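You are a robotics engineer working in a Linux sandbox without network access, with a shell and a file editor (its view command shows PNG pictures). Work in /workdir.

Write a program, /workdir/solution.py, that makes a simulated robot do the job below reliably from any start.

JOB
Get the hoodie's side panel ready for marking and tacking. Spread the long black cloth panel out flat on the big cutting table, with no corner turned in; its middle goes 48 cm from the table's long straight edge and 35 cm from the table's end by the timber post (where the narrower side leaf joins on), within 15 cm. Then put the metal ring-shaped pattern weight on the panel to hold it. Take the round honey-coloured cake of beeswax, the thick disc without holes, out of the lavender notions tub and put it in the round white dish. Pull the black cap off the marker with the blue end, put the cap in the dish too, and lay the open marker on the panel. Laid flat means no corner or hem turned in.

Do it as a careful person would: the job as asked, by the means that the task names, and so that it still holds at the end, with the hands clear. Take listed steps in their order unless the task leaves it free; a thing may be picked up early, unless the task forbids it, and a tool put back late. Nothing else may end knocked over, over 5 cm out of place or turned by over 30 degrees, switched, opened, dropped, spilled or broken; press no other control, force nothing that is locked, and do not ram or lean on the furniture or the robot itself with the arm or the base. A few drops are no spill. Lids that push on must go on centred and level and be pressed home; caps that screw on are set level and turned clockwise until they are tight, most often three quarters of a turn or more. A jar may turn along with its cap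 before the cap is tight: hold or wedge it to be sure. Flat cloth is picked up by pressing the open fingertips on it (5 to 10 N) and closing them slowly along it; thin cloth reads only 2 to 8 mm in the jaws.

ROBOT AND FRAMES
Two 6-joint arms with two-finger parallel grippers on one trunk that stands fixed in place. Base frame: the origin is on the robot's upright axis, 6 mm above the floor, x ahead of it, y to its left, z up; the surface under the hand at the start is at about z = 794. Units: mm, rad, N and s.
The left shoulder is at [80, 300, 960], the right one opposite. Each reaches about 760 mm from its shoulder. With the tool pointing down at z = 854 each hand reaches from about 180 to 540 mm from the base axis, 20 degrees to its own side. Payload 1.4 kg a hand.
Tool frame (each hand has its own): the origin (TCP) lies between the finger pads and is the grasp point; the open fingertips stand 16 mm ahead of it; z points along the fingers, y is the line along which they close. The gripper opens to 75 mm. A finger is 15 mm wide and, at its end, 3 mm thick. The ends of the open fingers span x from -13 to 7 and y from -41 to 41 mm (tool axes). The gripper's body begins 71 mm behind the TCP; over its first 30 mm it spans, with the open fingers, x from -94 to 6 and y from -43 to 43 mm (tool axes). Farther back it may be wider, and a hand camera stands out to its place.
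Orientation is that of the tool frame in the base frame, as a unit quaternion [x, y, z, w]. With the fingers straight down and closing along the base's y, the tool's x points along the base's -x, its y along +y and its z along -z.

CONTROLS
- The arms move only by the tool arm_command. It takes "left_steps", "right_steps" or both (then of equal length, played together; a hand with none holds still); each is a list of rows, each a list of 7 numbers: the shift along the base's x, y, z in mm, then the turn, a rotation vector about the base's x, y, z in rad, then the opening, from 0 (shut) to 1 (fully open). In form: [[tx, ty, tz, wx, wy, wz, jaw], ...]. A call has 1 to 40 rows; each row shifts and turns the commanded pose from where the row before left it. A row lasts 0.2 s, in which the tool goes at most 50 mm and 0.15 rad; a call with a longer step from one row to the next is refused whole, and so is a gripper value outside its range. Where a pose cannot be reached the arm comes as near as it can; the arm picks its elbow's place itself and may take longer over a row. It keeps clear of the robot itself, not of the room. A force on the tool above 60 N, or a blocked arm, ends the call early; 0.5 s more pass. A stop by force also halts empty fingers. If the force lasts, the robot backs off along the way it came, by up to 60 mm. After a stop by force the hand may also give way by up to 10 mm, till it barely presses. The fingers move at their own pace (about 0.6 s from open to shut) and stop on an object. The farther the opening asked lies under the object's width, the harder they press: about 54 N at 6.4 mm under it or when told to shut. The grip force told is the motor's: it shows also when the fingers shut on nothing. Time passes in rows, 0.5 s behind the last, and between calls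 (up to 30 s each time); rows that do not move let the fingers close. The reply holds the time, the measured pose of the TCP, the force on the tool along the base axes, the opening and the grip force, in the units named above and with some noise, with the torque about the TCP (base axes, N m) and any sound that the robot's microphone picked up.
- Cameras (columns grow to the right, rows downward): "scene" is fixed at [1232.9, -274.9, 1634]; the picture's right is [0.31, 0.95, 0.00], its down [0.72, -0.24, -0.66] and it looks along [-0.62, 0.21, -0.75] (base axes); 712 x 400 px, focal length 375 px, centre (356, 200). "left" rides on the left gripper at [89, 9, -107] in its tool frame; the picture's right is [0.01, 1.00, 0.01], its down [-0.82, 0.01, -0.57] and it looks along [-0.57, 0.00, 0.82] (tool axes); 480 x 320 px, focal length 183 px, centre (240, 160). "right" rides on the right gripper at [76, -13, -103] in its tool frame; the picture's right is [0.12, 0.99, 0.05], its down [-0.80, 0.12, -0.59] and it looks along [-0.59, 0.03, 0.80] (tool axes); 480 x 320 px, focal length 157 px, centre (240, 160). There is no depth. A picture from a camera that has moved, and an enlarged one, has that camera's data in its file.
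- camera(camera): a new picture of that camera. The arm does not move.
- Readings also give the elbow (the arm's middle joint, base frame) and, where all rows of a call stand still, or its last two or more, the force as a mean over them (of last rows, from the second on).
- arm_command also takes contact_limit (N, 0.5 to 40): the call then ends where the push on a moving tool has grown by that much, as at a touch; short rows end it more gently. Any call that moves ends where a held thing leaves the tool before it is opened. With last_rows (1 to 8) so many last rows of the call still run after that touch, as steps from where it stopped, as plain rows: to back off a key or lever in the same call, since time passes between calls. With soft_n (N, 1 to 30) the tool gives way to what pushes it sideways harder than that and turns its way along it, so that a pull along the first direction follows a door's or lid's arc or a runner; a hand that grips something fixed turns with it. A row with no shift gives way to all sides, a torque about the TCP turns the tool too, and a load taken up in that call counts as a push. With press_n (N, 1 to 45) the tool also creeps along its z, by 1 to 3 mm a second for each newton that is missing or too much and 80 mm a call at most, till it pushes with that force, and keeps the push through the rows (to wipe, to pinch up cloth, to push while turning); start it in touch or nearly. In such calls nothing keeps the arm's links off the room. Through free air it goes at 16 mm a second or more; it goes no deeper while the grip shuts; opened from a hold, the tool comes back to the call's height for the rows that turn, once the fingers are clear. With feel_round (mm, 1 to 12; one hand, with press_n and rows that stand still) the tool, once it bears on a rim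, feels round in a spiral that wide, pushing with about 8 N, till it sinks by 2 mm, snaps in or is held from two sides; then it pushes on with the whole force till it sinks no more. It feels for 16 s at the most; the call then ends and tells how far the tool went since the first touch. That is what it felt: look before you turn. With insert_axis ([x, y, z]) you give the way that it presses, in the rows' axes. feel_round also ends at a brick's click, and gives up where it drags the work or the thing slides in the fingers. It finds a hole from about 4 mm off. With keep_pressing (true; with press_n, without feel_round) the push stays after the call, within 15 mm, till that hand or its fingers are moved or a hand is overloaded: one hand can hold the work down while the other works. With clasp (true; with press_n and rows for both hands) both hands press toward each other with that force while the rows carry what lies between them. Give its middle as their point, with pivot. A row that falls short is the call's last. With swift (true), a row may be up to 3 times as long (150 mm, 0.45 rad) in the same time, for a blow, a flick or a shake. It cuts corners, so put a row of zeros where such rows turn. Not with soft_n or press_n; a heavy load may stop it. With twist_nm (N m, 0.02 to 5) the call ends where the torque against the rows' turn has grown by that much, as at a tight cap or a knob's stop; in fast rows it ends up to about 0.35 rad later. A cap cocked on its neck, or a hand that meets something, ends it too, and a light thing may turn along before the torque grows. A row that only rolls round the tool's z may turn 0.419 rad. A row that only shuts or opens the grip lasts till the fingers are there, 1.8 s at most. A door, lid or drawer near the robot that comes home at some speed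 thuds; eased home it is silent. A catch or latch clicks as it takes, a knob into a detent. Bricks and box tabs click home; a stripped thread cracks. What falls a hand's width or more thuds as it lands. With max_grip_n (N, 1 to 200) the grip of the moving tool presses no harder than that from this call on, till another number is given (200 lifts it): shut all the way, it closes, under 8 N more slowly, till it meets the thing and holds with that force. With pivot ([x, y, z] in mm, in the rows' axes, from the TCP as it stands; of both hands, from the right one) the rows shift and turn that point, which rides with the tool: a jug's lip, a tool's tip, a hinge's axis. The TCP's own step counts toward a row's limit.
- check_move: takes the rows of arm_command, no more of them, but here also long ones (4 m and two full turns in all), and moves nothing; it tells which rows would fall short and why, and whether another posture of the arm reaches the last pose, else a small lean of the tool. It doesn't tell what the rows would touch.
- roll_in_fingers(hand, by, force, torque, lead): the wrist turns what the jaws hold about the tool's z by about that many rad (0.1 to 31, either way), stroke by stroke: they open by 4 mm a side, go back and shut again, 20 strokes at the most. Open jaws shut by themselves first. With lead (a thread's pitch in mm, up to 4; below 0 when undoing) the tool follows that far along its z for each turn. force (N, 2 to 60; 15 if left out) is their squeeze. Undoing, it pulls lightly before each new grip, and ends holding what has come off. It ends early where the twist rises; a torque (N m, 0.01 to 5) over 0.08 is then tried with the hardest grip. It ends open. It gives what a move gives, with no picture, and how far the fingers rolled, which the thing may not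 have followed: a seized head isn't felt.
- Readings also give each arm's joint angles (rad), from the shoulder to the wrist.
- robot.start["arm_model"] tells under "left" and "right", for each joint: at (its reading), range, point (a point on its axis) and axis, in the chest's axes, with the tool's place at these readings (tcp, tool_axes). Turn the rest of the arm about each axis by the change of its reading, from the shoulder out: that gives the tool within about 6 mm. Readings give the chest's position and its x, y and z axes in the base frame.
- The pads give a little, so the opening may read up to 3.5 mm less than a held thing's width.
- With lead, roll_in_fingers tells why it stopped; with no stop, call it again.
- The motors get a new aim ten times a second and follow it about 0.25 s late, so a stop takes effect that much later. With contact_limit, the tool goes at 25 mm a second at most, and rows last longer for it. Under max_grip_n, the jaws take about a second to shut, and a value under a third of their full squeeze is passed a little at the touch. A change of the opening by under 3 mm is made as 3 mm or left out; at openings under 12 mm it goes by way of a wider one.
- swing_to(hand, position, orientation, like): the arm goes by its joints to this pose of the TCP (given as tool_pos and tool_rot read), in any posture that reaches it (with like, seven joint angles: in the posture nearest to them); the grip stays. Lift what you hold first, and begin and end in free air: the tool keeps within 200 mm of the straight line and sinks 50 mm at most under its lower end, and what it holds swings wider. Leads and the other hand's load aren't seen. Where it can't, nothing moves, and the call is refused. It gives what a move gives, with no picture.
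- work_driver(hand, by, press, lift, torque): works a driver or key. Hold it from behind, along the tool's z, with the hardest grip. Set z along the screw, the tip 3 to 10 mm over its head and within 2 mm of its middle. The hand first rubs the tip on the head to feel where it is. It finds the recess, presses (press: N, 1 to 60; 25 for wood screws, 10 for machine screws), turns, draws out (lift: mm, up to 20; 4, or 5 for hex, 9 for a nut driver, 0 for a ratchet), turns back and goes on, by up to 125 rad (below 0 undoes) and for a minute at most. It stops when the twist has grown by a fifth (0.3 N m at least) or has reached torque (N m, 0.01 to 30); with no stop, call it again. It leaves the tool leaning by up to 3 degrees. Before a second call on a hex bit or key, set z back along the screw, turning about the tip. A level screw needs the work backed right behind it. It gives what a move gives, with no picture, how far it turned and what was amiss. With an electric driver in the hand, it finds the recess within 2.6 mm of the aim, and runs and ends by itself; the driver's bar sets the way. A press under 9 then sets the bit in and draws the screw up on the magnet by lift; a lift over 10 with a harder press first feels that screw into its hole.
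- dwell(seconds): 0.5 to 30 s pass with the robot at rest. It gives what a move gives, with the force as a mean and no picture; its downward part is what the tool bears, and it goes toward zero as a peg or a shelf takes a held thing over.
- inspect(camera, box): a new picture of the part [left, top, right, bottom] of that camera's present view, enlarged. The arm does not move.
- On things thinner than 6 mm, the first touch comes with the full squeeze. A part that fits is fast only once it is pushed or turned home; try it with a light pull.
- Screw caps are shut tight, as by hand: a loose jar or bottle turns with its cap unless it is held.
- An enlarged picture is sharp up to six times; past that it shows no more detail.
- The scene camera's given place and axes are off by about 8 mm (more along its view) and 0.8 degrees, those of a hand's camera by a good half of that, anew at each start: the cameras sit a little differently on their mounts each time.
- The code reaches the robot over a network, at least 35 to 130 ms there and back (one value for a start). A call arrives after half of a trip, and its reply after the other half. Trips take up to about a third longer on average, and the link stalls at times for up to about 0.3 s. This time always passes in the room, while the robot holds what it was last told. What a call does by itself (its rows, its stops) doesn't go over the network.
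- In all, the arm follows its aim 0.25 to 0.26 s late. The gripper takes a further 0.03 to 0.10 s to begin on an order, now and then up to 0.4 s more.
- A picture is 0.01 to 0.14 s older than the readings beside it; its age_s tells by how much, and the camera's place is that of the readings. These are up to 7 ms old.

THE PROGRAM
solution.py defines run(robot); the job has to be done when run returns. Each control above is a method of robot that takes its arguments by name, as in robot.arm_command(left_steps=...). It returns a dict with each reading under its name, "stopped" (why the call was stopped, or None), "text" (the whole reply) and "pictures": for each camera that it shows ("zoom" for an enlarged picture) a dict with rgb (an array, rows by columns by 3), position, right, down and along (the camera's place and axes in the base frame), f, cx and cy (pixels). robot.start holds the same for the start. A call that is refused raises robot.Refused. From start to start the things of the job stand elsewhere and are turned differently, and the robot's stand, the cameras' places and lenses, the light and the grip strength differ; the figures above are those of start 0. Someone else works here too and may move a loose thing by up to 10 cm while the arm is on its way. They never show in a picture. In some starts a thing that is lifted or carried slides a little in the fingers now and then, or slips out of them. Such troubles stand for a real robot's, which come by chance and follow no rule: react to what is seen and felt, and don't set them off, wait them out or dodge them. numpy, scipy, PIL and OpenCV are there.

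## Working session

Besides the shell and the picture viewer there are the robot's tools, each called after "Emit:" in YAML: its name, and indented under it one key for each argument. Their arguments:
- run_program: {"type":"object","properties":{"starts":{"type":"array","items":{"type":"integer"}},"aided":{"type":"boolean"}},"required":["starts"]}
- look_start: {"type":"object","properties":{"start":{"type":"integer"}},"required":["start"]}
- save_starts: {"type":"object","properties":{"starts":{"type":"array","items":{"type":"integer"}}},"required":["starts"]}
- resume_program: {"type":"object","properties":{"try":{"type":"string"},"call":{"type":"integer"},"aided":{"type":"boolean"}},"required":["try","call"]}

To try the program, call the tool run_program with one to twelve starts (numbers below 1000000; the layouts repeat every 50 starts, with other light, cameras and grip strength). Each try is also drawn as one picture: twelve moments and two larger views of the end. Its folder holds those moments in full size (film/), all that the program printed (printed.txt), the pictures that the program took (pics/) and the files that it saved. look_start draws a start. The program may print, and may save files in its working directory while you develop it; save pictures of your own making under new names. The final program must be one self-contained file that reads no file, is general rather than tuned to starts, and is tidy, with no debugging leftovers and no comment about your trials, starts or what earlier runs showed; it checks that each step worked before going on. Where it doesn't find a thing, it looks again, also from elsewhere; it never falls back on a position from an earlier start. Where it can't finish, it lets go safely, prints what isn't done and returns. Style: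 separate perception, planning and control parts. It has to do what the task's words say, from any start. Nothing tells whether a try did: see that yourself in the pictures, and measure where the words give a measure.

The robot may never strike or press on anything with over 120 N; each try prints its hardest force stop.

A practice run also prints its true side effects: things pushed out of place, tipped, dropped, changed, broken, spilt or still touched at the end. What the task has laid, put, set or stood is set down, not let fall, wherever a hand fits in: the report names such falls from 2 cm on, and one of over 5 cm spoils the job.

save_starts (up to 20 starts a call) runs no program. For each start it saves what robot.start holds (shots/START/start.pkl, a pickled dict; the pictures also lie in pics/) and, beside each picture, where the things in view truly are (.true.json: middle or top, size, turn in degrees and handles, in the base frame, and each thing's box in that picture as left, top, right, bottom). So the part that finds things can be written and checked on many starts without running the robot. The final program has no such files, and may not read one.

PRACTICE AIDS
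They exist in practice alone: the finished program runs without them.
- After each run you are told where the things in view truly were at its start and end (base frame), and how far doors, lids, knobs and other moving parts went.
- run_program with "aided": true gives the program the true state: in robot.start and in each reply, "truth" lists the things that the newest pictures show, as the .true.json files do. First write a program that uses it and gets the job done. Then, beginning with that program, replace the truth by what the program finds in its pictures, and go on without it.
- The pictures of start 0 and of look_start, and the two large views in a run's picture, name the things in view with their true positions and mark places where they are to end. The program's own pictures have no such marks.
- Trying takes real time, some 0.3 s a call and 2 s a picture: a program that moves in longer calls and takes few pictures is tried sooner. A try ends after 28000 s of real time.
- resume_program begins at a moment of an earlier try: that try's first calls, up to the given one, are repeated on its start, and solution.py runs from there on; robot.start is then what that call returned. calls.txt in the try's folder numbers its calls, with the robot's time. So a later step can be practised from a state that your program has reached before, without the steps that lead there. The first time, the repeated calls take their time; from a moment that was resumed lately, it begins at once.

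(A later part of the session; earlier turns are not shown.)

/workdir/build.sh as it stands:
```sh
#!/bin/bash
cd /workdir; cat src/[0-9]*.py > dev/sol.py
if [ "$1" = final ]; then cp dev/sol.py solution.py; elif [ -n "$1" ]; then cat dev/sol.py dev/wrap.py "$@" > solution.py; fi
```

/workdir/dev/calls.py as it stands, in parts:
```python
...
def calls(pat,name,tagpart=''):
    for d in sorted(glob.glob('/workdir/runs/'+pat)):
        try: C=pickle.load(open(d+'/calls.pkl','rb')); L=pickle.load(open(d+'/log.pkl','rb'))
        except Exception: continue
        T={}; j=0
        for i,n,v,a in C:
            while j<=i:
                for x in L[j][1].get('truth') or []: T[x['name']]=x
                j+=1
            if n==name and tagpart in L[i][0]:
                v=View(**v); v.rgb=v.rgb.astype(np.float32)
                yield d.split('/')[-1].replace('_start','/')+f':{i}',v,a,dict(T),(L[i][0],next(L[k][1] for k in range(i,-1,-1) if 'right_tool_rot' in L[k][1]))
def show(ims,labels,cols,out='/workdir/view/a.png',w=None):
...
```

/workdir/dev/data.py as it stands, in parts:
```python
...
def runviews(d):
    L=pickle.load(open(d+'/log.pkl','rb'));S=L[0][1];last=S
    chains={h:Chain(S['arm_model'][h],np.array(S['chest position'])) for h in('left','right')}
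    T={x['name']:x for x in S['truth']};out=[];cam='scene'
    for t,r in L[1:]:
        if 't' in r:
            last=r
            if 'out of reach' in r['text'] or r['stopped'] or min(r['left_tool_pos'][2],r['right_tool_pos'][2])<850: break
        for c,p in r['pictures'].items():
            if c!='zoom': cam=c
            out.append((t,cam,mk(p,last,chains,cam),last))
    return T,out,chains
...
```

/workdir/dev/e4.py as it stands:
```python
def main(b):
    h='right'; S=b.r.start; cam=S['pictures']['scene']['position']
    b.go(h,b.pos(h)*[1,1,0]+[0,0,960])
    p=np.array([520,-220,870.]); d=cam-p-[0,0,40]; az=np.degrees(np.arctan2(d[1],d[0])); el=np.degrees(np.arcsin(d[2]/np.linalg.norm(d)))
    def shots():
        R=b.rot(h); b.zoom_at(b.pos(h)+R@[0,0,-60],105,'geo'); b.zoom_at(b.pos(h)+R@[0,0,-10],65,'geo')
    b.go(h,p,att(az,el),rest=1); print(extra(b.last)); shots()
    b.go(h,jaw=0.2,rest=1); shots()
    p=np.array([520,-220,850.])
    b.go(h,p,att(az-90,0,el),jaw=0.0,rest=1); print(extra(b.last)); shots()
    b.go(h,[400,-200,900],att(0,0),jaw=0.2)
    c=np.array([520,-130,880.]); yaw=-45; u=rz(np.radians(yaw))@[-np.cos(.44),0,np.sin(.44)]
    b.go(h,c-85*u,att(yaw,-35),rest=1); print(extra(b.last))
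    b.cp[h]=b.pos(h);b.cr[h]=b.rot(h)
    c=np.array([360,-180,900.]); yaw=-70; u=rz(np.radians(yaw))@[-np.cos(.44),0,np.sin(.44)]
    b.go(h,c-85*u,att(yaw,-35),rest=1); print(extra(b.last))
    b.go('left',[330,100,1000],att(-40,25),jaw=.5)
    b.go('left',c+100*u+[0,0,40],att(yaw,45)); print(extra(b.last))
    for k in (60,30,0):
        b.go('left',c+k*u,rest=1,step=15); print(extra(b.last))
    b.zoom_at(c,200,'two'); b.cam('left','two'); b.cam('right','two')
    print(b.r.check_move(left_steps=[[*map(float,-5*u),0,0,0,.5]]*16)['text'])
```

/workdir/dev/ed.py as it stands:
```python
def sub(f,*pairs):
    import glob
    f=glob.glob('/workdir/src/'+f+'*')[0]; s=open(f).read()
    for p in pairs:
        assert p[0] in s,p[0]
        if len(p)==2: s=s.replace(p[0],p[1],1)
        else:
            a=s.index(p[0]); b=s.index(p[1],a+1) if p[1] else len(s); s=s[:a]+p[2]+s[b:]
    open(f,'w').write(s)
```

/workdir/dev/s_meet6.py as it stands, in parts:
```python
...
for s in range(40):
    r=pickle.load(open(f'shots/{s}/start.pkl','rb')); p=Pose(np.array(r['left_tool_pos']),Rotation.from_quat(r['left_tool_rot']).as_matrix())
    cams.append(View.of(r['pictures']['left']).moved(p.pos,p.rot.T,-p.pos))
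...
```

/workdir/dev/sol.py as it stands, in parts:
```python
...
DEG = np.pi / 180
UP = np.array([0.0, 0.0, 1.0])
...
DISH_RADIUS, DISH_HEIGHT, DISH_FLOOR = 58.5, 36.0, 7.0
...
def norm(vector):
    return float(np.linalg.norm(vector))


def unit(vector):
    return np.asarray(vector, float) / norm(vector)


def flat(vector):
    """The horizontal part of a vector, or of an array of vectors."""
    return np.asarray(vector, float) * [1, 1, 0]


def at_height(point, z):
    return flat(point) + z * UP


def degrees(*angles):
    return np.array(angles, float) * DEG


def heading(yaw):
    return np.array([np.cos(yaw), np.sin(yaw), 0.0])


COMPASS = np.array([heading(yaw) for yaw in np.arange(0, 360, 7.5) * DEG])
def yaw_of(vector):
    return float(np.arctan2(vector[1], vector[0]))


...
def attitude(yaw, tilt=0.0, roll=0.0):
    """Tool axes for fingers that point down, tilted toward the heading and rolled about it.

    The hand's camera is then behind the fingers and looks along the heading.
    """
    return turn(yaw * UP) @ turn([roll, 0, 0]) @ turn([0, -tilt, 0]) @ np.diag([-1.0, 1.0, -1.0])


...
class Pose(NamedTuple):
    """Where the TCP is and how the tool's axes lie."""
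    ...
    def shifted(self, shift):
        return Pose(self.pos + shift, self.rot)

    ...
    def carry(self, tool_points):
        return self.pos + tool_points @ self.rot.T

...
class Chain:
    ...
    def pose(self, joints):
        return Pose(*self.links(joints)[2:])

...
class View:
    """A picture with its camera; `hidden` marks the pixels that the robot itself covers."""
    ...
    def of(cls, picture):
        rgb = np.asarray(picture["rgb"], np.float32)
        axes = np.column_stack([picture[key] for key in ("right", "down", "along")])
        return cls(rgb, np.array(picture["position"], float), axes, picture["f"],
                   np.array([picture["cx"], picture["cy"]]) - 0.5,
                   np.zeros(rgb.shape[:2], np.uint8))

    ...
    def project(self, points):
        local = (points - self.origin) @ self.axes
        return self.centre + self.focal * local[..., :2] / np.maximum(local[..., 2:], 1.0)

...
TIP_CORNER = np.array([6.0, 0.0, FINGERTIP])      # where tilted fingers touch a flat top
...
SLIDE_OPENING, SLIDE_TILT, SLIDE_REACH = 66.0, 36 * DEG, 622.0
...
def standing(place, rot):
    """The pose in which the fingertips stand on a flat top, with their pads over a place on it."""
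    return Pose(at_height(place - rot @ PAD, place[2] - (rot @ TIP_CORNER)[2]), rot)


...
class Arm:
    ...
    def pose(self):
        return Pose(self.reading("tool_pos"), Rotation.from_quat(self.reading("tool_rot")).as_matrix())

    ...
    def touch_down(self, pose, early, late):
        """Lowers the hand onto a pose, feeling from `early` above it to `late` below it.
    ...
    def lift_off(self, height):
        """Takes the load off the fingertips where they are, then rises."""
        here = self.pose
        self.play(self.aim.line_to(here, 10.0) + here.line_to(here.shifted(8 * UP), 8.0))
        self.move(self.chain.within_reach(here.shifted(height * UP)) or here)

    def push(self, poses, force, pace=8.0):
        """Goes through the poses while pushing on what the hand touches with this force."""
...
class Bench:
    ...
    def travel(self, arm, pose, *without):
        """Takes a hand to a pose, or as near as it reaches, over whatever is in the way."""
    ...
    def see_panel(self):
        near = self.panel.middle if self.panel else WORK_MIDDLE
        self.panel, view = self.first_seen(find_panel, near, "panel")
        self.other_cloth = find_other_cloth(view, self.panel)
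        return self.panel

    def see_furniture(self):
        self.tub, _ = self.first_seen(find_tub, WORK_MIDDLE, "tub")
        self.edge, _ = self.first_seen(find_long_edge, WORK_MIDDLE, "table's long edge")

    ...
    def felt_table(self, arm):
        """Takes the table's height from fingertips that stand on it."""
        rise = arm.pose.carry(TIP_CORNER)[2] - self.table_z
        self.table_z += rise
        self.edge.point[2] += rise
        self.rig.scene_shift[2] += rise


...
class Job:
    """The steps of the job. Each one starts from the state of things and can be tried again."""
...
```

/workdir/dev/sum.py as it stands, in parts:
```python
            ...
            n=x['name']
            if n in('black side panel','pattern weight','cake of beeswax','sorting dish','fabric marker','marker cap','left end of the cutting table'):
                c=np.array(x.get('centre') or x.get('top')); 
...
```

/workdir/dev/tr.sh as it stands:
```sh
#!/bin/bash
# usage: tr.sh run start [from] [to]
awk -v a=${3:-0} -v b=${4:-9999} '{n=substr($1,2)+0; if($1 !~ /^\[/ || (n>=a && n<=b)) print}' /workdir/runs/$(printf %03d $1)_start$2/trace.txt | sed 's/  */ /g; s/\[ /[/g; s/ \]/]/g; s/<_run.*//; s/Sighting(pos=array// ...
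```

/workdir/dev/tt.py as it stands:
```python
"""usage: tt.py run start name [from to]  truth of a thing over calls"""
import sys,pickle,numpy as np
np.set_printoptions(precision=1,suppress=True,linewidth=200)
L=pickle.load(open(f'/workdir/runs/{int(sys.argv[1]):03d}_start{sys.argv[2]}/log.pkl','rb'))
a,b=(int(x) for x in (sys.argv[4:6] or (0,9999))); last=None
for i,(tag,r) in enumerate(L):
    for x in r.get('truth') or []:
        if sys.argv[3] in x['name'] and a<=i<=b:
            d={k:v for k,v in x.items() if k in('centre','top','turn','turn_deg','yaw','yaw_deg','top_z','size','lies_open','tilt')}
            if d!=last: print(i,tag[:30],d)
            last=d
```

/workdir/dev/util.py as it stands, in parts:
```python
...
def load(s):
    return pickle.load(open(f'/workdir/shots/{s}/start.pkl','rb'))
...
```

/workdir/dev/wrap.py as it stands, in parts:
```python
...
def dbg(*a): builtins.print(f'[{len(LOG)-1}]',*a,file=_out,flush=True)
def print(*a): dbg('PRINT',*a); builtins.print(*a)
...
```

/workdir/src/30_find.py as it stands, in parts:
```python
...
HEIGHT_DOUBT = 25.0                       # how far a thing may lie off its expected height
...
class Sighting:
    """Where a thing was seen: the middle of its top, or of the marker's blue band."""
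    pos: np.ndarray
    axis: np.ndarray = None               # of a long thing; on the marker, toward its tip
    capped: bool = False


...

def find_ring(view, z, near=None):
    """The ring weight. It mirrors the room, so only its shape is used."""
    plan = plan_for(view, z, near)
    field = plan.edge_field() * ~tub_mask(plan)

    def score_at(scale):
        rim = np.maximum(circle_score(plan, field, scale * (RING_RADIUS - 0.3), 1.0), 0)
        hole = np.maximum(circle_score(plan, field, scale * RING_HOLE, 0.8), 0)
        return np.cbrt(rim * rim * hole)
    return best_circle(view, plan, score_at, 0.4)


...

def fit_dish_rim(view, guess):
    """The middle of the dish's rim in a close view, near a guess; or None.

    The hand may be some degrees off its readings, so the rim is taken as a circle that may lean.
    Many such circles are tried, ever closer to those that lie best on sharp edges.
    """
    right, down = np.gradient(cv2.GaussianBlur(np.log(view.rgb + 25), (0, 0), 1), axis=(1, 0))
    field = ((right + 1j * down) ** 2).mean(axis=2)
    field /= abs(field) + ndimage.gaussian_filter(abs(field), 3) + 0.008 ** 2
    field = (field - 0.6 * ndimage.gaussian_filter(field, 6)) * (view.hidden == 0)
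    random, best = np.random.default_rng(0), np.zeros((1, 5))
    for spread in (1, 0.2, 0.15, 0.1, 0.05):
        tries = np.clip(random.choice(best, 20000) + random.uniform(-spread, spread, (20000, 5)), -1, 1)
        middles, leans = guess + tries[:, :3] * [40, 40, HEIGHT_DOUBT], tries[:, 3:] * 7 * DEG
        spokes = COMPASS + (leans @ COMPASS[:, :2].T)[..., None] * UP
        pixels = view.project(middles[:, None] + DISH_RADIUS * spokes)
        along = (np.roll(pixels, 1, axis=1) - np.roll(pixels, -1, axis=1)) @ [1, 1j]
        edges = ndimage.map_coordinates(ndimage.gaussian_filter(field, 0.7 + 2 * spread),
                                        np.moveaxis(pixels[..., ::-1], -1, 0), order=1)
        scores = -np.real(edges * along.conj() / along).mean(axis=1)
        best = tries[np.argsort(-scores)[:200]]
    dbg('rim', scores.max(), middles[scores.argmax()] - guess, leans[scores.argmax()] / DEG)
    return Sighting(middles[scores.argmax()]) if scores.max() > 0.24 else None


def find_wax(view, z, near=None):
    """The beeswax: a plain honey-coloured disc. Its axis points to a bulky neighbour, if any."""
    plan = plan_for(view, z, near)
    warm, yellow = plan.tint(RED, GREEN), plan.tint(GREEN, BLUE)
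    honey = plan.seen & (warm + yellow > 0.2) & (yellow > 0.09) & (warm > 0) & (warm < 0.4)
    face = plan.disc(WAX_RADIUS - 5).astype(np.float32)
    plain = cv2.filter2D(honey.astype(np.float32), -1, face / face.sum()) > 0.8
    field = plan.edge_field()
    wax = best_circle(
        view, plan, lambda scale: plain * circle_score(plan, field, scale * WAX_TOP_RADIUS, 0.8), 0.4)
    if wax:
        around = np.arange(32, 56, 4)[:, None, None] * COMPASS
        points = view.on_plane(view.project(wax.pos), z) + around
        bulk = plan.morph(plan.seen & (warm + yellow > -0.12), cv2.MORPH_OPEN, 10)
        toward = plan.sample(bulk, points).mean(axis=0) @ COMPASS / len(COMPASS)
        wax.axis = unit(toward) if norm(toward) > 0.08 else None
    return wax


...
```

View /workdir/view/a.png

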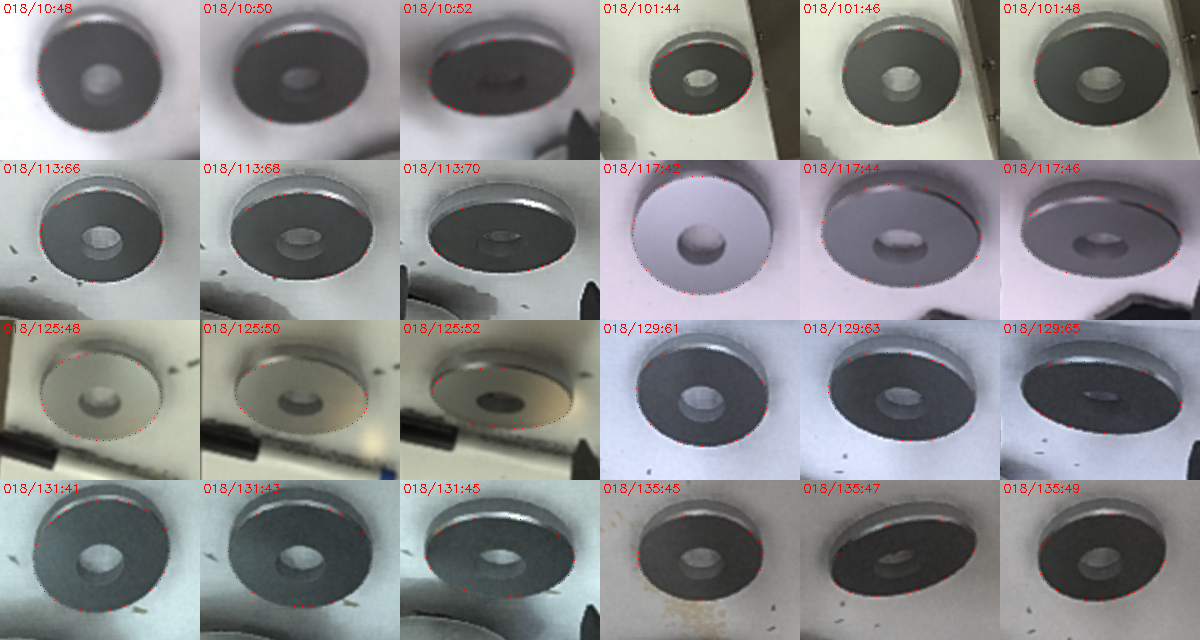

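```bash
cd /workdir && grep -n "PRINT" runs/018_start{113,117,129}/trace.txt | cut -c14-70; W=100 dev/tr.sh 18 129 6 34 | grep -v park;  W=110 dev/tr.sh 18 129 97 122 | grep -v park;  python dev/tt.py 18 129 wax 90 140 | cut -c1-90
```

```text
t113/trace.txt:41:[41] PRINT spreading the panel: not rig
t113/trace.txt:167:[163] PRINT pulling the cap off: the c
t113/trace.txt:183:[182] PRINT pulling the cap off: the f
t113/trace.txt:194:[195] PRINT pulling the cap off: the c
t117/trace.txt:158:[158] PRINT putting the cap in the dis
t117/trace.txt:173:[172] PRINT putting the cap in the dis
t117/trace.txt:192:[190] PRINT putting the cap in the dis
t117/trace.txt:203:[200] PRINT putting the cap in the dis
t129/trace.txt:22:[22] PRINT measuring out the panel's pl
t129/trace.txt:111:[111] PRINT putting the beeswax in the
[7] find_panel (array([860.1, 374.5, 795.]), 96, 341, 69088)
[8] find_table_end [837.3 219.6 794.]
[9] t=15 l n=17 [471.4 85.6 953.9] lag [-5.7 2.2 -0.1] [0.1 0.5 -0.4] o 74.9 travel<calibrate<get_re
[10] find_camera_shift [1.6 0.9 -2.1]
[12] t=24 r n=19 [504.5 -161.2 957.] lag [-4. -1.7 3.] [0.3 0.3 0.2] o 74.9 travel<calibrate<get_rea
[13] find_camera_shift [-4.4 -1.8 0.5]
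[14] t=28 r n=17 [451.4 -38.6 898.1] lag [0.1 -0.6 3.1] [0.6 -0.4 -0.5] o 74.9 travel<align_scene_ca
[15] match_panel None
[16] match_panel (array([872.2, 373.4, 795.]), 94, 341, 69088)
[17] t=30 r n=1 [458.9 -48.2 897.1] lag [-1.7 3.8 5.2] [0.9 -0.5 -0.1] o 74.9 move<travel<align_scen
[18] match_panel None
[19] match_panel (array([872.2, 373.4, 795.]), 94, 341, 69088)
[20] t=31 r n=1 [444. -27.7 894.4] lag [0.9 0.7 4.6] [0.9 -0.2 -0.] o 74.9 move<travel<align_scene_c
[21] match_panel None
[22] match_panel (array([872.2, 373.4, 795.]), 94, 341, 69088)
[22] PRINT measuring out the panel's place: the right hand does not see the panel
[24] t=34 l n=1 [253.3 480.1 998.7] lag [3.3 0.1 -1.3] [0.4 0. 0.1] o 74.9 line<get_ready<attempt
[25] t=36 r n=4 [393.1 -64.7 956.2] lag [3.3 1.4 -3.8] [0.5 0.3 0.1] o 74.9 line<get_ready<attempt
[27] find_tub [513.9 222.7 846.]
[29] find_panel (array([522.8, -374.7, 795.]), -1, 342, 36900)
[30] find_table_end [836.3 219.7 794.]
[31] t=45 r n=14 [392.1 -372.1 899.2] lag [-0.7 1.4 4.2] [0.2 -0.6 0.2] o 74.9 travel<align_scene_ca
[32] match_panel (array([515.5, -387.2, 795.]), 3, 342, 36900)
[33] match_panel (array([522.8, -374.7, 795.]), -1, 342, 36900)
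[97] t=136 r n=2 [484.5 94. 851.6] lag [0.4 -2.3 -8.5] [-0.2 0.6 0.2] o 54.2 move<travel<close_in<take<fetch<m
[98] find_wax ([500.1, 110.2, 820.2]), axis=array([0.7, 0.7, 0.]), capped=False)
[99] t=138 r n=2 [498.9 109.6 876.4] lag [2.9 0.7 10.9] [1.1 -1.1 -0.5] o 54.2 move<touch_down<take<fetch<move
[100] t=140 r n=6 [496. 106.1 844.2] lag [2.6 0.1 10.1] [0.7 -1. -0.5] o 54.2 move<touch_down<take<fetch<move_
[101] t=141 r n=1 [495.4 106. 838.6] lag [1.7 -0.4 9.5] [0.5 -0.8 -0.4] o 54.2 line<sink<touch_down<take<fetch
[102] t=141 r n=1 [495.1 106.1 831.3] lag [0.8 -0.8 7.2] [0.3 -0.4 -0.2] o 54.2 line<sink<touch_down<take<fetc
[103] t=142 r n=1 [496.2 109.5 829.1] lag [1. 2.2 10.] [0.8 -0.7 -0.] o 54.2 line<sink<touch_down<take<fetch<m
[104] t=143 r n=1 [497.1 108.3 828.7] lag [1.8 3. 14.6] [1. -1.1 0.] o 54.2 line<sink<touch_down<take<fetch<mo
[105] t=144 r n=1 [497.1 108.4 828.2] lag [2.3 4.3 19.1] [1.5 -1.3 0.2] o 54.2 line<sink<touch_down<take<fetch
[106] t=145 r n=1 [498.9 109.7 828.4] lag [4.1 5.6 19.3] [1.8 -1.8 0.1] o 46.3 open_to<take<fetch<move_wax<att
[107] t=146 r n=1 [499. 110.1 828.1] lag [4.2 6. 24.] [1.9 -1.9 0.3] o 46.3 line<sink<take<fetch<move_wax<atte
[108] t=146 r n=1 [499.3 110.4 827.9] lag [4.6 6.5 28.8] [2.1 -2. 0.3] o 46.3 line<sink<take<fetch<move_wax<at
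[109] t=147 r n=1 [499.6 110.3 828.2] lag [4.9 6.4 23.1] [2.1 -1.9 0.3] o 46.3 line<ease<take<fetch<move_wax<a
[110] t=151 r n=4 [501.8 111.8 832.2] lag [7.1 7.9 27.1] [2.5 -2.4 0.1] o 0.0 grip<take<fetch<move_wax<attempt
[111] t=152 r n=1 [501.8 110.9 831.4] lag [7.1 7. 26.3] [2.4 -2.4 0.2] o 12.0 open_to<grip<take<fetch<move_wax
[111] PRINT putting the beeswax in the dish: the fingers shut to 0 mm, which is not the beeswax
[113] t=156 r n=5 [500.6 109.3 835.5] lag [-1.2 -1.6 -3.9] [-0.2 0.2 -0.1] o 12.0 lift_off<get_clear<attempt
[114] t=157 r n=4 [496.3 104.7 875.6] lag [-0.2 -1.7 -9.7] [-0.5 0.5 -0.2] o 12.0 move<lift_off<get_clear<atte
[116] find_wax ([528.9, 129.1, 812.2]), axis=array([0.5, 0.9, 0.]), capped=False)
[117] find_dish ([469.5, -45.5, 828.2])
[117] in dish beeswax 184.3664168752092
[118] find_dish ([469.5, -45.5, 828.2])
[119] find_wax ([528.8, 129. , 812.2]), axis=array([0.6, 0.8, 0.]), capped=False)
[120] t=171 l n=28 [514.1 107.7 900.7] lag [-1.1 -2. 7.4] [-0.6 -0.5 -0.1] o 54.0 travel<close_in<take<fetch<m
[121] find_wax ([511.7, 127.1, 815.5]), axis=array([0.7, 0.7, 0.]), capped=False)
[122] t=173 l n=2 [494.7 113.3 852.8] lag [-1.7 1. -6.3] [0.2 0.4 0.6] o 54.0 move<travel<close_in<take<fetch<
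90 travel<park<lying<is_on_panel {'centre': [505.0, 115.0, 808.0], 'size': [44.0, 44.0, 16
106 open_to<take<fetch<move_wax {'centre': [504.0, 119.0, 808.0], 'size': [44.0, 44.0, 16.
110 grip<take<fetch<move_wax {'centre': [516.0, 128.0, 808.0], 'size': [44.0, 44.0, 16.0],
111 open_to<grip<take<fetch {'centre': [515.0, 129.0, 808.0], 'size': [44.0, 44.0, 16.0], 
133 open_to<take<fetch<move_wax {'centre': [517.0, 128.0, 808.0], 'size': [44.0, 44.0, 16.
135 line<sink<take<fetch {'centre': [518.0, 127.0, 808.0], 'size': [44.0, 44.0, 16.0], 'ya
136 line<ease<take<fetch {'centre': [519.0, 125.0, 808.0], 'size': [44.0, 44.0, 16.0], 'ya
137 grip<take<fetch<move_wax {'centre': [517.0, 126.0, 808.0], 'size': [44.0, 44.0, 16.0],
138 lift_off<take<fetch<move_wax {'centre': [515.0, 127.0, 808.0], 'size': [44.0, 44.0, 16
139 move<lift_off<take<fetch {'centre': [515.0, 127.0, 816.0], 'size': [44.0, 44.0, 16.0],
140 move<take<fetch<move_wax {'centre': [507.0, 121.0, 842.0], 'size': [44.0, 44.0, 16.0],
```

```bash
cd /workdir && python - <<'E'
import sys; sys.path.insert(0,'dev')
from ed import sub
sub('30',('def fit_dish_rim','def find_wax(view','''def fit_dish(view, guess):
    return fit_outlines(view, guess, [DISH_RADIUS * COMPASS], [40, 40, HEIGHT_DOUBT], 7 * DEG)


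'''),
('def find_ring(view','''def fit_outlines(view, guess, outlines, doubt, lean):
    """Sights a thing near a guess in a close view, by its outlines about that point; or None.

    The hand is some degrees off its readings, so the thing may seem to lean. Many places and
    leans are tried, ever closer to those that put the outlines on sharp edges.
    """
    right, down = np.gradient(cv2.GaussianBlur(np.log(view.rgb + 25), (0, 0), 1), axis=(1, 0))
    field = ((right + 1j * down) ** 2).mean(axis=2)
    field /= abs(field) + ndimage.gaussian_filter(abs(field), 3) + 0.008 ** 2
    field = (field - 0.6 * ndimage.gaussian_filter(field, 6)) * (view.hidden == 0)
    random, best = np.random.default_rng(0), np.zeros((1, 5))
    for spread in (1, 0.2, 0.15, 0.1, 0.05):
        tries = random.choice(best, 20000)
        tries = np.clip(tries + random.uniform(-spread, spread, tries.shape), -1, 1)
        places, slopes = guess + doubt * tries[:, :3], lean * tries[:, 3:]
        blurred, hits = ndimage.gaussian_filter(field, 0.7 + 2 * spread), []
        for outline in outlines:
            rise = slopes @ outline[:, :2].T
            pixels = view.project(places[:, None] + outline + rise[..., None] * UP)
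            along = (np.roll(pixels, 1, axis=1) - np.roll(pixels, -1, axis=1)) @ [1, 1j]
            edges = ndimage.map_coordinates(blurred, [pixels[..., 1], pixels[..., 0]], order=1)
            hits.append(-np.real(edges * np.exp(-2j * np.angle(along))))
        scores = np.hstack(hits).mean(axis=1)
        best = tries[np.argsort(-scores)[:200]]
    winner = scores.argmax()
    dbg('rim', scores.max(), places[winner] - guess, slopes[winner] / DEG)
    if scores[winner] < 0.24:
        return None
    return Sighting(places[winner], up=unit(np.append(-slopes[winner], 1)))


def find_ring(view'''),
('''    capped: bool = False
''','''    up: np.ndarray = None                 # the true vertical, as a close view shows it
    capped: bool = False
'''))
E
./build.sh; cat > dev/t_wax.py <<'E'
from calls import *
ims=[];ls=[];sc=[]
sol.dbg=lambda *a: sc.append(a[1])
shape=np.vstack([r*COMPASS-d*UP for r,d in ((20,0),(22,2.5),(22,13.5),(20,16))])
for l,v,a,T,e in calls(sys.argv[1],'find_wax','close_in'):
    r=find_wax(v,*a)
    if not r: continue
    d=glob.glob('/workdir/runs/'+l.split(':')[0].replace('/','_start'))[0]; L=pickle.load(open(d+'/log.pkl','rb'))
    g=next(x for x in L[int(l.split(':')[1]):] if x[0].startswith('grip'))[1]; h='left' if 'left_steps' in g['kw'] else 'right'
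    g=L[[id(x[1]) for x in L].index(id(g))-1][1]
    P=Pose(np.array(g[h+'_tool_pos']),Rotation.from_quat(g[h+'_tool_rot']).as_matrix()); zt=P.carry(TIP_CORNER)[2]+16
    o=shape[cv2.convexHull(v.project(r.pos+shape).astype(np.float32),returnPoints=False)[:,0]]
    f=fit_outlines(v,r.pos,[o],[20,20,15],4*DEG)
    print(l,h[0],round(v.origin[2]-a[0]),'z-touch old',round(r.pos[2]-zt,1),'exp',round(a[0]-zt,1),'new',f and round(f.pos[2]-zt,1),f and f.pos-r.pos,round(sc[-1],2))
    px=v.project((f or r).pos+o)
    im=cv2.resize(v.rgb,None,fx=2,fy=2,interpolation=cv2.INTER_CUBIC); px=px*2+0.5
    for q in px.round().astype(int): cv2.circle(im,tuple(q),0,(255,0,0),-1)
    c=px.mean(0).astype(int); im=np.pad(im,((100,100),(100,100),(0,0)))[c[1]+40:c[1]+160,c[0]+20:c[0]+180]
    ims+= [im]; ls+=[l]
show(ims[:32],ls,8)
E
cd dev; python t_wax.py '01[78]*'
```

```text
017/10:127 r 135 z-touch old 6.9 exp -3.0 new -8.1 [ 17.4  17.9 -15. ] 0.46
017/10:129 r 109 z-touch old 6.4 exp -3.0 new -1.0 [11.   9.4 -7.4] 0.45
017/22:85 r 133 z-touch old 3.7 exp -6.5 new -3.2 [10.6  4.8 -6.9] 0.46
017/22:87 r 110 z-touch old 3.1 exp -6.5 new -4.4 [13.   4.7 -7.4] 0.47
017/24:79 r 138 z-touch old 1.8 exp -5.7 new -5.6 [ 7.5  7.6 -7.4] 0.46
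017/24:81 r 111 z-touch old 3.1 exp -5.7 new -4.3 [13.4  4.2 -7.4] 0.45
017/3:85 r 138 z-touch old 1.5 exp -2.7 new -4.4 [ 7.8  4.4 -5.9] 0.46
017/3:87 r 111 z-touch old -0.1 exp -2.7 new -4.2 [ 6.9  4.6 -4.2] 0.48
018/10:104 r 134 z-touch old 8.0 exp -2.6 new -7.0 [ 17.3  18.  -15. ] 0.47
018/10:106 r 104 z-touch old 8.4 exp -2.6 new 1.3 [11.5 10.1 -7.1] 0.45
018/113:102 r 131 z-touch old 3.0 exp -3.6 new -3.4 [ 8.3  6.3 -6.4] 0.46
018/113:104 r 98 z-touch old 2.9 exp -3.6 new -3.1 [10.7  6.5 -5.9] 0.46
018/117:77 r 148 z-touch old -1.6 exp -0.6 new -6.2 [ 4.4  4.8 -4.6] 0.46
018/117:79 r 112 z-touch old -1.7 exp -0.6 new -4.8 [ 5.1  4.2 -3.1] 0.47
018/125:87 r 118 z-touch old -3.3 exp -0.8 new -5.0 [ 3.6  3.5 -1.7] 0.45
018/125:89 r 102 z-touch old -3.3 exp -0.8 new -5.4 [ 4.5  4.4 -2.1] 0.47
018/129:96 r 129 z-touch old -11.0 exp -15.2 new -12.8 [ 2.8  3.7 -1.9] 0.47
018/129:98 r 84 z-touch old -7.2 exp -15.2 new -14.2 [13.  10.8 -7. ] 0.42
018/129:121 l 154 z-touch old -0.4 exp -3.6 new -7.6 [ 5.2  7.3 -7.2] 0.4
018/129:123 l 105 z-touch old -1.0 exp -3.6 new -6.8 [ 8.   7.3 -5.8] 0.46
018/131:79 r 124 z-touch old 8.9 exp -0.6 new -1.1 [ 12.7  11.7 -10. ] 0.44
018/131:81 r 110 z-touch old 6.1 exp -0.6 new -0.8 [ 8.9  9.8 -7. ] 0.46
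018/135:85 l 136 z-touch old -0.6 exp -0.9 new -6.1 [ 8.1 -0.6 -5.5] 0.46
018/135:87 l 100 z-touch old -0.5 exp -0.9 new -5.1 [ 9.   0.3 -4.5] 0.47
```

View /workdir/view/a.png

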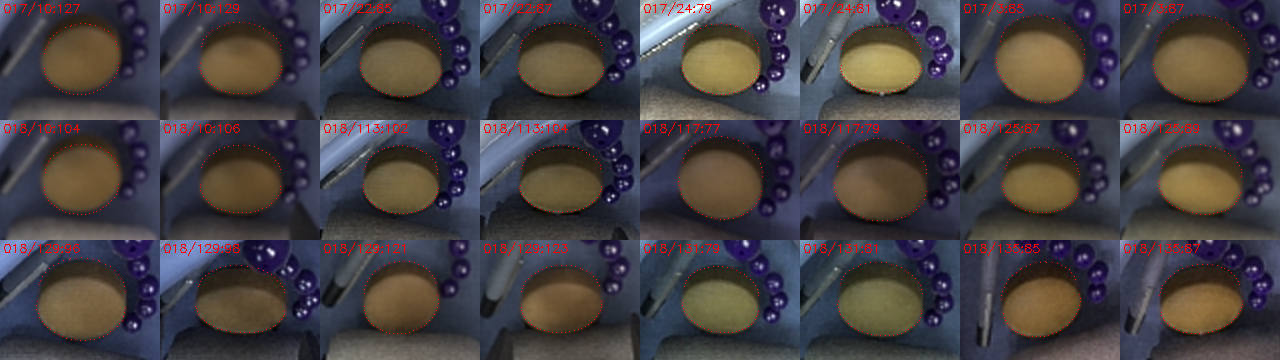

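```bash
cd /workdir && W=130 dev/tr.sh 18 113 22 64 | grep -v "park\|sink\|touch_down" ; grep "held cap" runs/018_start113/trace.txt; python - <<'E'
import pickle
L=pickle.load(open('runs/018_start113/log.pkl','rb'))
print([(i,t[:22]) for i,(t,r) in enumerate(L) if 'pictures' in r and r['pictures'] and ('grip_cap' in t or 36<i<62)])
for i in (30,40,62):
  for x in L[i][1].get('truth') or []:
    if 'panel' in x['name']: print(i,x['centre'],x['own_corners'],x['top_z'])
E
```

```text
[22] find_dish ([398.6, -93.4, 830.])
[23] find_marker ([351.3, -292.6, 806.]), axis=array([-1., 0., 0.]), capped=np.True_)
[24] find_panel (array([443.1, -429.5, 795.]), -2, 340, 36564)
[24] flat 0.15771015632094532 1.0002188423241054 miss 343.3043481561312 goal [692.7 -193.8 794.]
[25] t=37 r n=19 [437.4 -426.5 864.6] lag [0.1 0.8 3.1] [0.3 -0.4 0.5] o 66.0 travel<drag<spread_panel<attempt
[26] match_panel (array([445.2, -427.6, 795.]), -2, 340, 36564)
[35] t=45 r n=4 [440.8 -429.7 816.6] lag [34. -12.7 25.] [-3.3 -7.8 -0.1] o 66.0 push<drag<spread_panel<attempt
[37] t=55 r n=41 [644.9 -205.1 814.] lag [24.4 -5.9 37.2] [-0.6 -6.7 -0.4] o 66.0 push<drag<spread_panel<attempt
[38] t=56 r n=7 [644.8 -206. 819.4] lag [-0.1 -0.9 -2.6] [-0.3 -0. -0.1] o 66.0 lift_off<drag<spread_panel<attempt
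[39] t=58 r n=4 [641.8 -205.6 848.3] lag [-3.2 -1.4 -13.3] [-0.6 1.2 -0.] o 66.0 move<lift_off<drag<spread_panel<attempt
[41] find_panel (array([630.3, -245.1, 801.9]), 4, 267, 30392)
[41] flat 46.83042136300202 0.8313819892767261 miss 80.77479326049256 goal [692.7 -193.8 794.]
[41] PRINT spreading the panel: not right yet
[42] find_panel (array([630.3, -245.2, 801.9]), 4, 268, 30388)
[42] flat 46.968878534814735 0.8312725681146734 miss 80.83688884612928 goal [692.7 -193.8 794.]
[43] find_ring ([278. , -147.2, 808.9])
[44] find_dish ([397.5, -93.2, 836.9])
[45] find_marker ([351.3, -292.8, 812.9]), axis=array([-1., 0., 0.]), capped=np.True_)
[46] find_panel (array([630.4, -245.1, 801.9]), 4, 267, 30368)
[46] flat 46.84044028182248 0.8307254623044097 miss 80.73917502298207 goal [692.7 -193.8 794.]
[47] t=68 r n=20 [522.4 -277.1 872.5] lag [0.6 0.6 4.1] [0.1 -0.4 0.5] o 66.0 travel<drag<spread_panel<attempt
[48] match_panel (array([632.4, -245. , 801.9]), 4, 267, 30368)
[58] t=78 r n=5 [524.9 -279.1 814.5] lag [36.3 0.2 29.5] [-0. -8.8 0.1] o 66.0 push<drag<spread_panel<attempt
[59] t=81 r n=15 [452.1 -319.9 814.5] lag [42.7 0.5 27.9] [-0.9 -9.6 0.9] o 66.0 push<drag<spread_panel<attempt
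[60] t=84 r n=8 [451.4 -319.1 817.4] lag [-0.7 0.8 -5.1] [-0.1 0.1 0.2] o 66.0 lift_off<drag<spread_panel<attempt
[61] t=85 r n=4 [450.8 -320. 856.6] lag [-2. 0.7 -8.] [-0.1 0.8 0.2] o 66.0 move<lift_off<drag<spread_panel<attempt
[63] find_panel (array([580.8, -261.2, 800.5]), 20, 332, 35564)
[63] flat 8.785745005181639 0.9728635518109202 miss 130.64784616327313 goal [692.7 -193.8 794.]
[64] find_ring ([278.1, -147.3, 807.5])
[163] held cap 0.43195315789181826 [ 39.  -45.  -34.5]
[174] held cap 0.47392098625908635 [ 37.5 -45.  -34.5]
[195] held cap 0.34812737080763095 [ 30. -45. -21.]
[207] held cap 0.4691272503784134 [ -3.  -15.  -13.5]
[(41, 'scene_view<first_seen<'), (42, 'scene_view<first_seen<'), (43, 'scene_view<glance<loca'), (44, 'scene_view<glance<loca'), (45, 'scene_view<glance<loca'), (46, 'scene_view<first_seen<'), (48, 'scene_view<drag<spread'), (159, 'hand_view<grip_cap<pul'), (161, 'hand_view<grip_cap<pul'), (163, 'hand_view<grip_cap<pul'), (170, 'hand_view<grip_cap<pul'), (172, 'hand_view<grip_cap<pul'), (174, 'hand_view<grip_cap<pul'), (191, 'hand_view<grip_cap<pul'), (193, 'hand_view<grip_cap<pul'), (195, 'hand_view<grip_cap<pul'), (203, 'hand_view<grip_cap<pul'), (205, 'hand_view<grip_cap<pul'), (207, 'hand_view<grip_cap<pul'), (214, 'DEVSHOT<grip_cap<pull_'), (215, 'DEVSHOT<grip_cap<pull_')]
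30 [447.0, -431.0, 795.0] [[280.0, -366.0, 795.0], [275.0, -478.0, 795.0], [612.0, -490.0, 795.0], [617.0, -378.0, 795.0]] 796.0
40 [640.0, -245.0, 797.0] [[479.0, -235.0, 795.0], [529.0, -335.0, 795.0], [733.0, -325.0, 795.0], [789.0, -228.0, 795.0]] 818.0
62 [585.0, -263.0, 796.0] [[407.0, -272.0, 795.0], [453.0, -374.0, 795.0], [752.0, -266.0, 795.0], [725.0, -157.0, 795.0]] 816.0
```

```bash
cd /workdir && python - <<'E'
import pickle,sys,numpy as np
sys.path.insert(0,'dev')
from calls import *
L=pickle.load(open('runs/018_start113/log.pkl','rb'))
ims=[];ls=[]
last=[i for i,(t,r) in enumerate(L) if 'scene' in (r.get('pictures') or {})][-1]
for i in (41,63,last):
    v=View.of(L[i][1]['pictures']['scene']); c=v.project(np.array([600,-260,795.])).astype(int)
    ims.append(v.rgb[c[1]-66:c[1]+67,c[0]-100:c[0]+100]); ls.append(str(i))
for i in (159,161,163,203,205,207): ims.append(np.array(L[i][1]['pictures']['left']['rgb'])); ls.append(str(i))
show(ims,ls,3,w=420)
for i in range(33,41):
  for x in L[i][1].get('truth') or []:
    if 'panel' in x['name']: print(i,x['centre'],x['own_corners'],x['top_z'])
for x in L[last][1].get('truth'):
    if 'panel' in x['name']: print(x)
E
```

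```text
33 [449.0, -432.0, 795.0] [[282.0, -370.0, 795.0], [279.0, -482.0, 795.0], [613.0, -489.0, 795.0], [618.0, -377.0, 795.0]] 796.0
34 [452.0, -433.0, 795.0] [[285.0, -373.0, 795.0], [283.0, -485.0, 795.0], [617.0, -489.0, 795.0], [620.0, -377.0, 795.0]] 796.0
35 [452.0, -433.0, 795.0] [[283.0, -373.0, 795.0], [282.0, -485.0, 795.0], [617.0, -489.0, 795.0], [620.0, -377.0, 795.0]] 796.0
36 [633.0, -251.0, 797.0] [[473.0, -241.0, 795.0], [523.0, -341.0, 795.0], [727.0, -331.0, 795.0], [782.0, -234.0, 795.0]] 822.0
37 [640.0, -245.0, 797.0] [[479.0, -235.0, 795.0], [529.0, -335.0, 795.0], [733.0, -325.0, 795.0], [789.0, -228.0, 795.0]] 822.0
38 [640.0, -245.0, 797.0] [[479.0, -235.0, 795.0], [529.0, -335.0, 795.0], [733.0, -325.0, 795.0], [789.0, -228.0, 795.0]] 822.0
39 [640.0, -245.0, 797.0] [[479.0, -235.0, 795.0], [529.0, -335.0, 795.0], [733.0, -325.0, 795.0], [789.0, -228.0, 795.0]] 818.0
40 [640.0, -245.0, 797.0] [[479.0, -235.0, 795.0], [529.0, -335.0, 795.0], [733.0, -325.0, 795.0], [789.0, -228.0, 795.0]] 818.0
{'name': 'black side panel', 'centre': [590.0, -264.0, 795.0], 'corners': [[756.0, -261.0, 795.0], [726.0, -153.0, 795.0], [415.0, -276.0, 795.0], [461.0, -378.0, 795.0]], 'top_z': 809.0, 'own_corners': [[415.0, -276.0, 795.0], [461.0, -378.0, 795.0], [756.0, -261.0, 795.0], [726.0, -153.0, 795.0]], 'lies_open': 1.0}
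```

View /workdir/view/a.png

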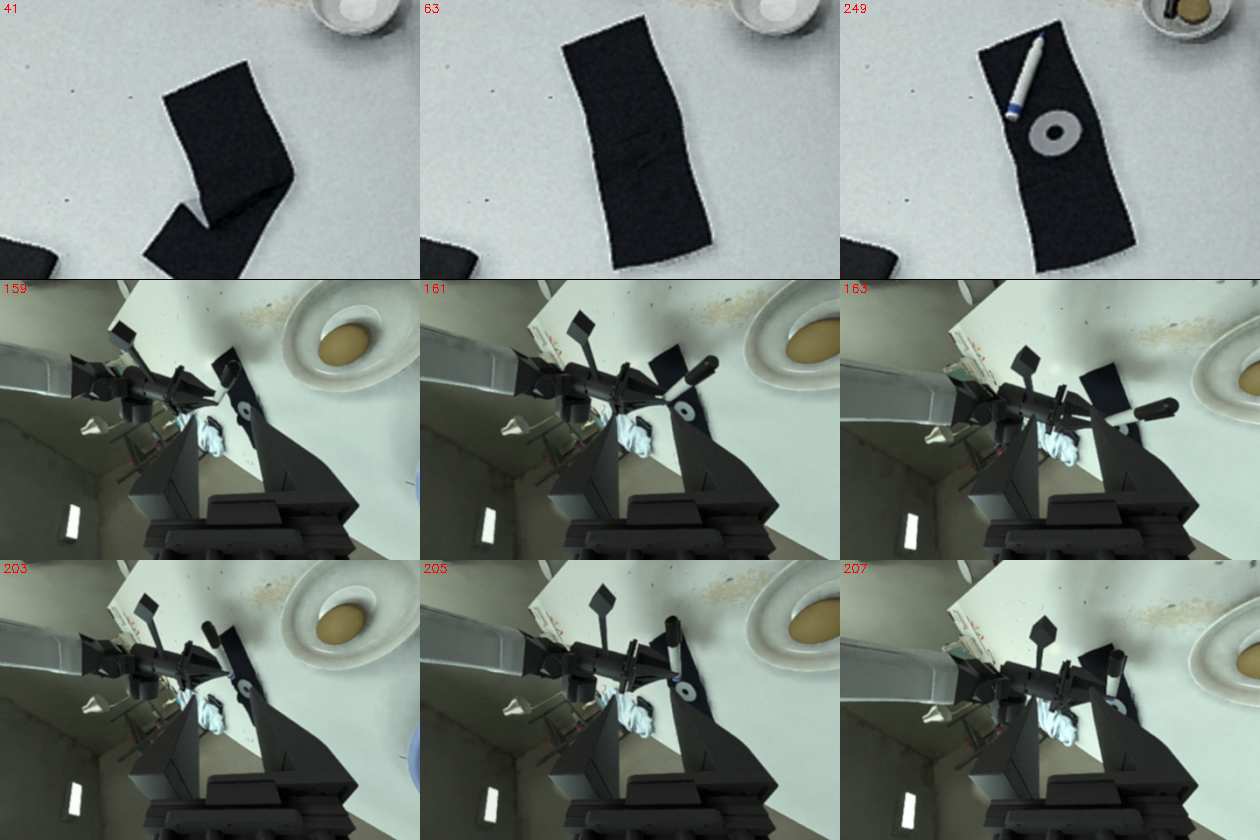

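```bash
cd /workdir && cat > dev/inhand.py <<'E'
"""usage: inhand.py run [start]: marker axis & centre in right tool frame over time (truth vs reading)"""
import sys,pickle,glob,numpy as np
from scipy.spatial.transform import Rotation as R
np.set_printoptions(precision=0,suppress=True,linewidth=200)
for d in sorted(glob.glob(f'/workdir/runs/{int(sys.argv[1]):03d}_start{sys.argv[2] if len(sys.argv)>2 else "*"}')):
    L=pickle.load(open(d+'/log.pkl','rb')); out=[];last=None
    for i,(tag,r) in enumerate(L):
        T={x['name']:x for x in r.get('truth') or []}
        if 'right_opening' in r and 11<r['right_opening']<16 and 'fabric marker' in T:
            M=R.from_quat(r['right_tool_rot']).as_matrix(); c=(np.array(T['fabric marker']['centre'])-r['right_tool_pos'])@M
            a=None
            if 'marker cap' in T:
                ax=(np.array(T['marker cap']['centre'])-T['fabric marker']['centre'])@M
                if np.linalg.norm(ax)<60: a=round(np.degrees(np.arctan2(ax[2],ax[0]))-10)
            if len(sys.argv)>2: print(i,tag[:40],c,a,T['fabric marker']['tilt'],r['right_opening'],r['right_grasp_force'])
            elif last is None or np.linalg.norm(c-last)>9: out.append(f"{i}{tag.split('<')[0][:4]}/{tag.split('<')[1][:5]}{c}{a}".replace(' ','').replace('.',','));last=c
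    print(d.split('start')[1],*out)
E
python dev/inhand.py 18; python dev/inhand.py 17;  python dev/inhand.py 18 113 | head -8
```

```text
10 62open/grip[126,131,-65,]-63 65move/lift_[154,134,-27,]-60 66trav/park[15,294,189,]-20 157grip/take[36,8,4,]-21 160trav/pull_[26,1,14,]-16 179trav/park[40,16,5,]None
101
113 152grip/take[35,2,3,]-20 155trav/pull_[33,3,16,]-3 185move/settl[28,-2,23,]6 189trav/grip_[19,2,41,]36 194move/grip_[23,3,28,]21 197trav/pull_[28,6,-5,]-35
117 126grip/take[34,0,2,]-20
125 135grip/take[31,2,2,]-20
129 111open/grip[323,-166,-162,]None 114move/lift_[340,-165,-117,]None 115trav/park[115,382,177,]None 170grip/take[36,0,2,]-21 173trav/pull_[38,4,-6,]-21 192trav/park[33,2,2,]None
131 131grip/take[34,4,5,]-21 134trav/pull_[28,2,14,]-18 157ramp/pull_[34,-5,15,]None 159trav/park[38,14,5,]None 176trav/put_o[45,23,6,]None
135 132grip/take[34,1,3,]-21
10 176grip/take[37,7,4,]-21 179trav/pull_[26,1,14,]-16 200trav/park[40,16,6,]None
22 134grip/take[37,1,2,]-20
24 130grip/take[36,-4,2,]-20
3 133grip/take[34,1,3,]-20
152 grip<take<fetch<pull_cap [35.  2.  3.] -20 90 14.0 59.1
153 lift_off<take<fetch<pull_cap [35.  1.  4.] -20 89 13.6 58.4
154 move<lift_off<take<fetch [36.  2.  4.] -20 89 13.6 59.1
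155 travel<pull_cap<attempt [33.  3. 16.] -3 80 13.6 58.9
156 move<settle<pull_cap<attempt [34.  4. 16.] -4 79 13.6 58.9
157 travel<grip_cap<pull_cap<attempt [34.  4. 16.] -3 79 13.6 58.7
158 move<grip_cap<pull_cap<attempt [34.  4. 16.] -3 79 13.6 59.2
160 move<grip_cap<pull_cap<attempt [34.  4. 16.] -3 79 13.6 59.0
```

```bash
cd /workdir && cat > dev/x_buck.py <<'E'
def main(robot):
    job=Job(robot); b=job.bench; arm=job.right
    b.see_furniture(); b.see_panel()
    def state():
        c=TRUTH['black side panel']; k=np.array(c['own_corners']); ax=unit(flat(k[2]+k[3]-k[0]-k[1]))
        return np.array(c['centre']),yaw_of(ax),c['top_z']-k[:,2].min(),norm(k[3]-k[0]),norm(k[2]-k[1])
    def stroke(a,th,dist):
        m,yaw,*_=state(); p=at_height(m+a*heading(yaw),b.table_z); rot=attitude(yaw,SLIDE_TILT)
        way=[standing(p+d*heading(yaw+th*DEG),rot) for d in np.linspace(0,dist,8)]
        arm.jaw=SLIDE_OPENING; b.travel(arm,way[0].shifted(35*UP)); arm.touch_down(way[0],12,35); b.felt_table(arm)
        way=[q.shifted((arm.pose.pos[2]-way[0].pos[2])*UP) for q in way]
        arm.push(way[:1],-7*UP); arm.push(way[1:],-7*UP+1.5*unit(flat(way[-1].pos-way[0].pos))); s=state(); arm.lift_off(35)
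        dbg('RES',a,th,np.array(s[2:]),np.array(state()[2:])); return s[2]
    stroke(100,0,40)
    for a,th in [(0,180),(-40,0),(80,180),(-120,0),(-40,135),(25,-45),(-12,135),(0,-45),(0,90),(0,-90),(15,135)]:
        if stroke(a,th,70)>8:
            s=1 if state()[0][0]<500 else -1
            stroke(120*s,90-90*s,70); stroke(-120*s,90+90*s,50)
E
./build.sh dev/x_buck.py
```

```text
(no output)
```

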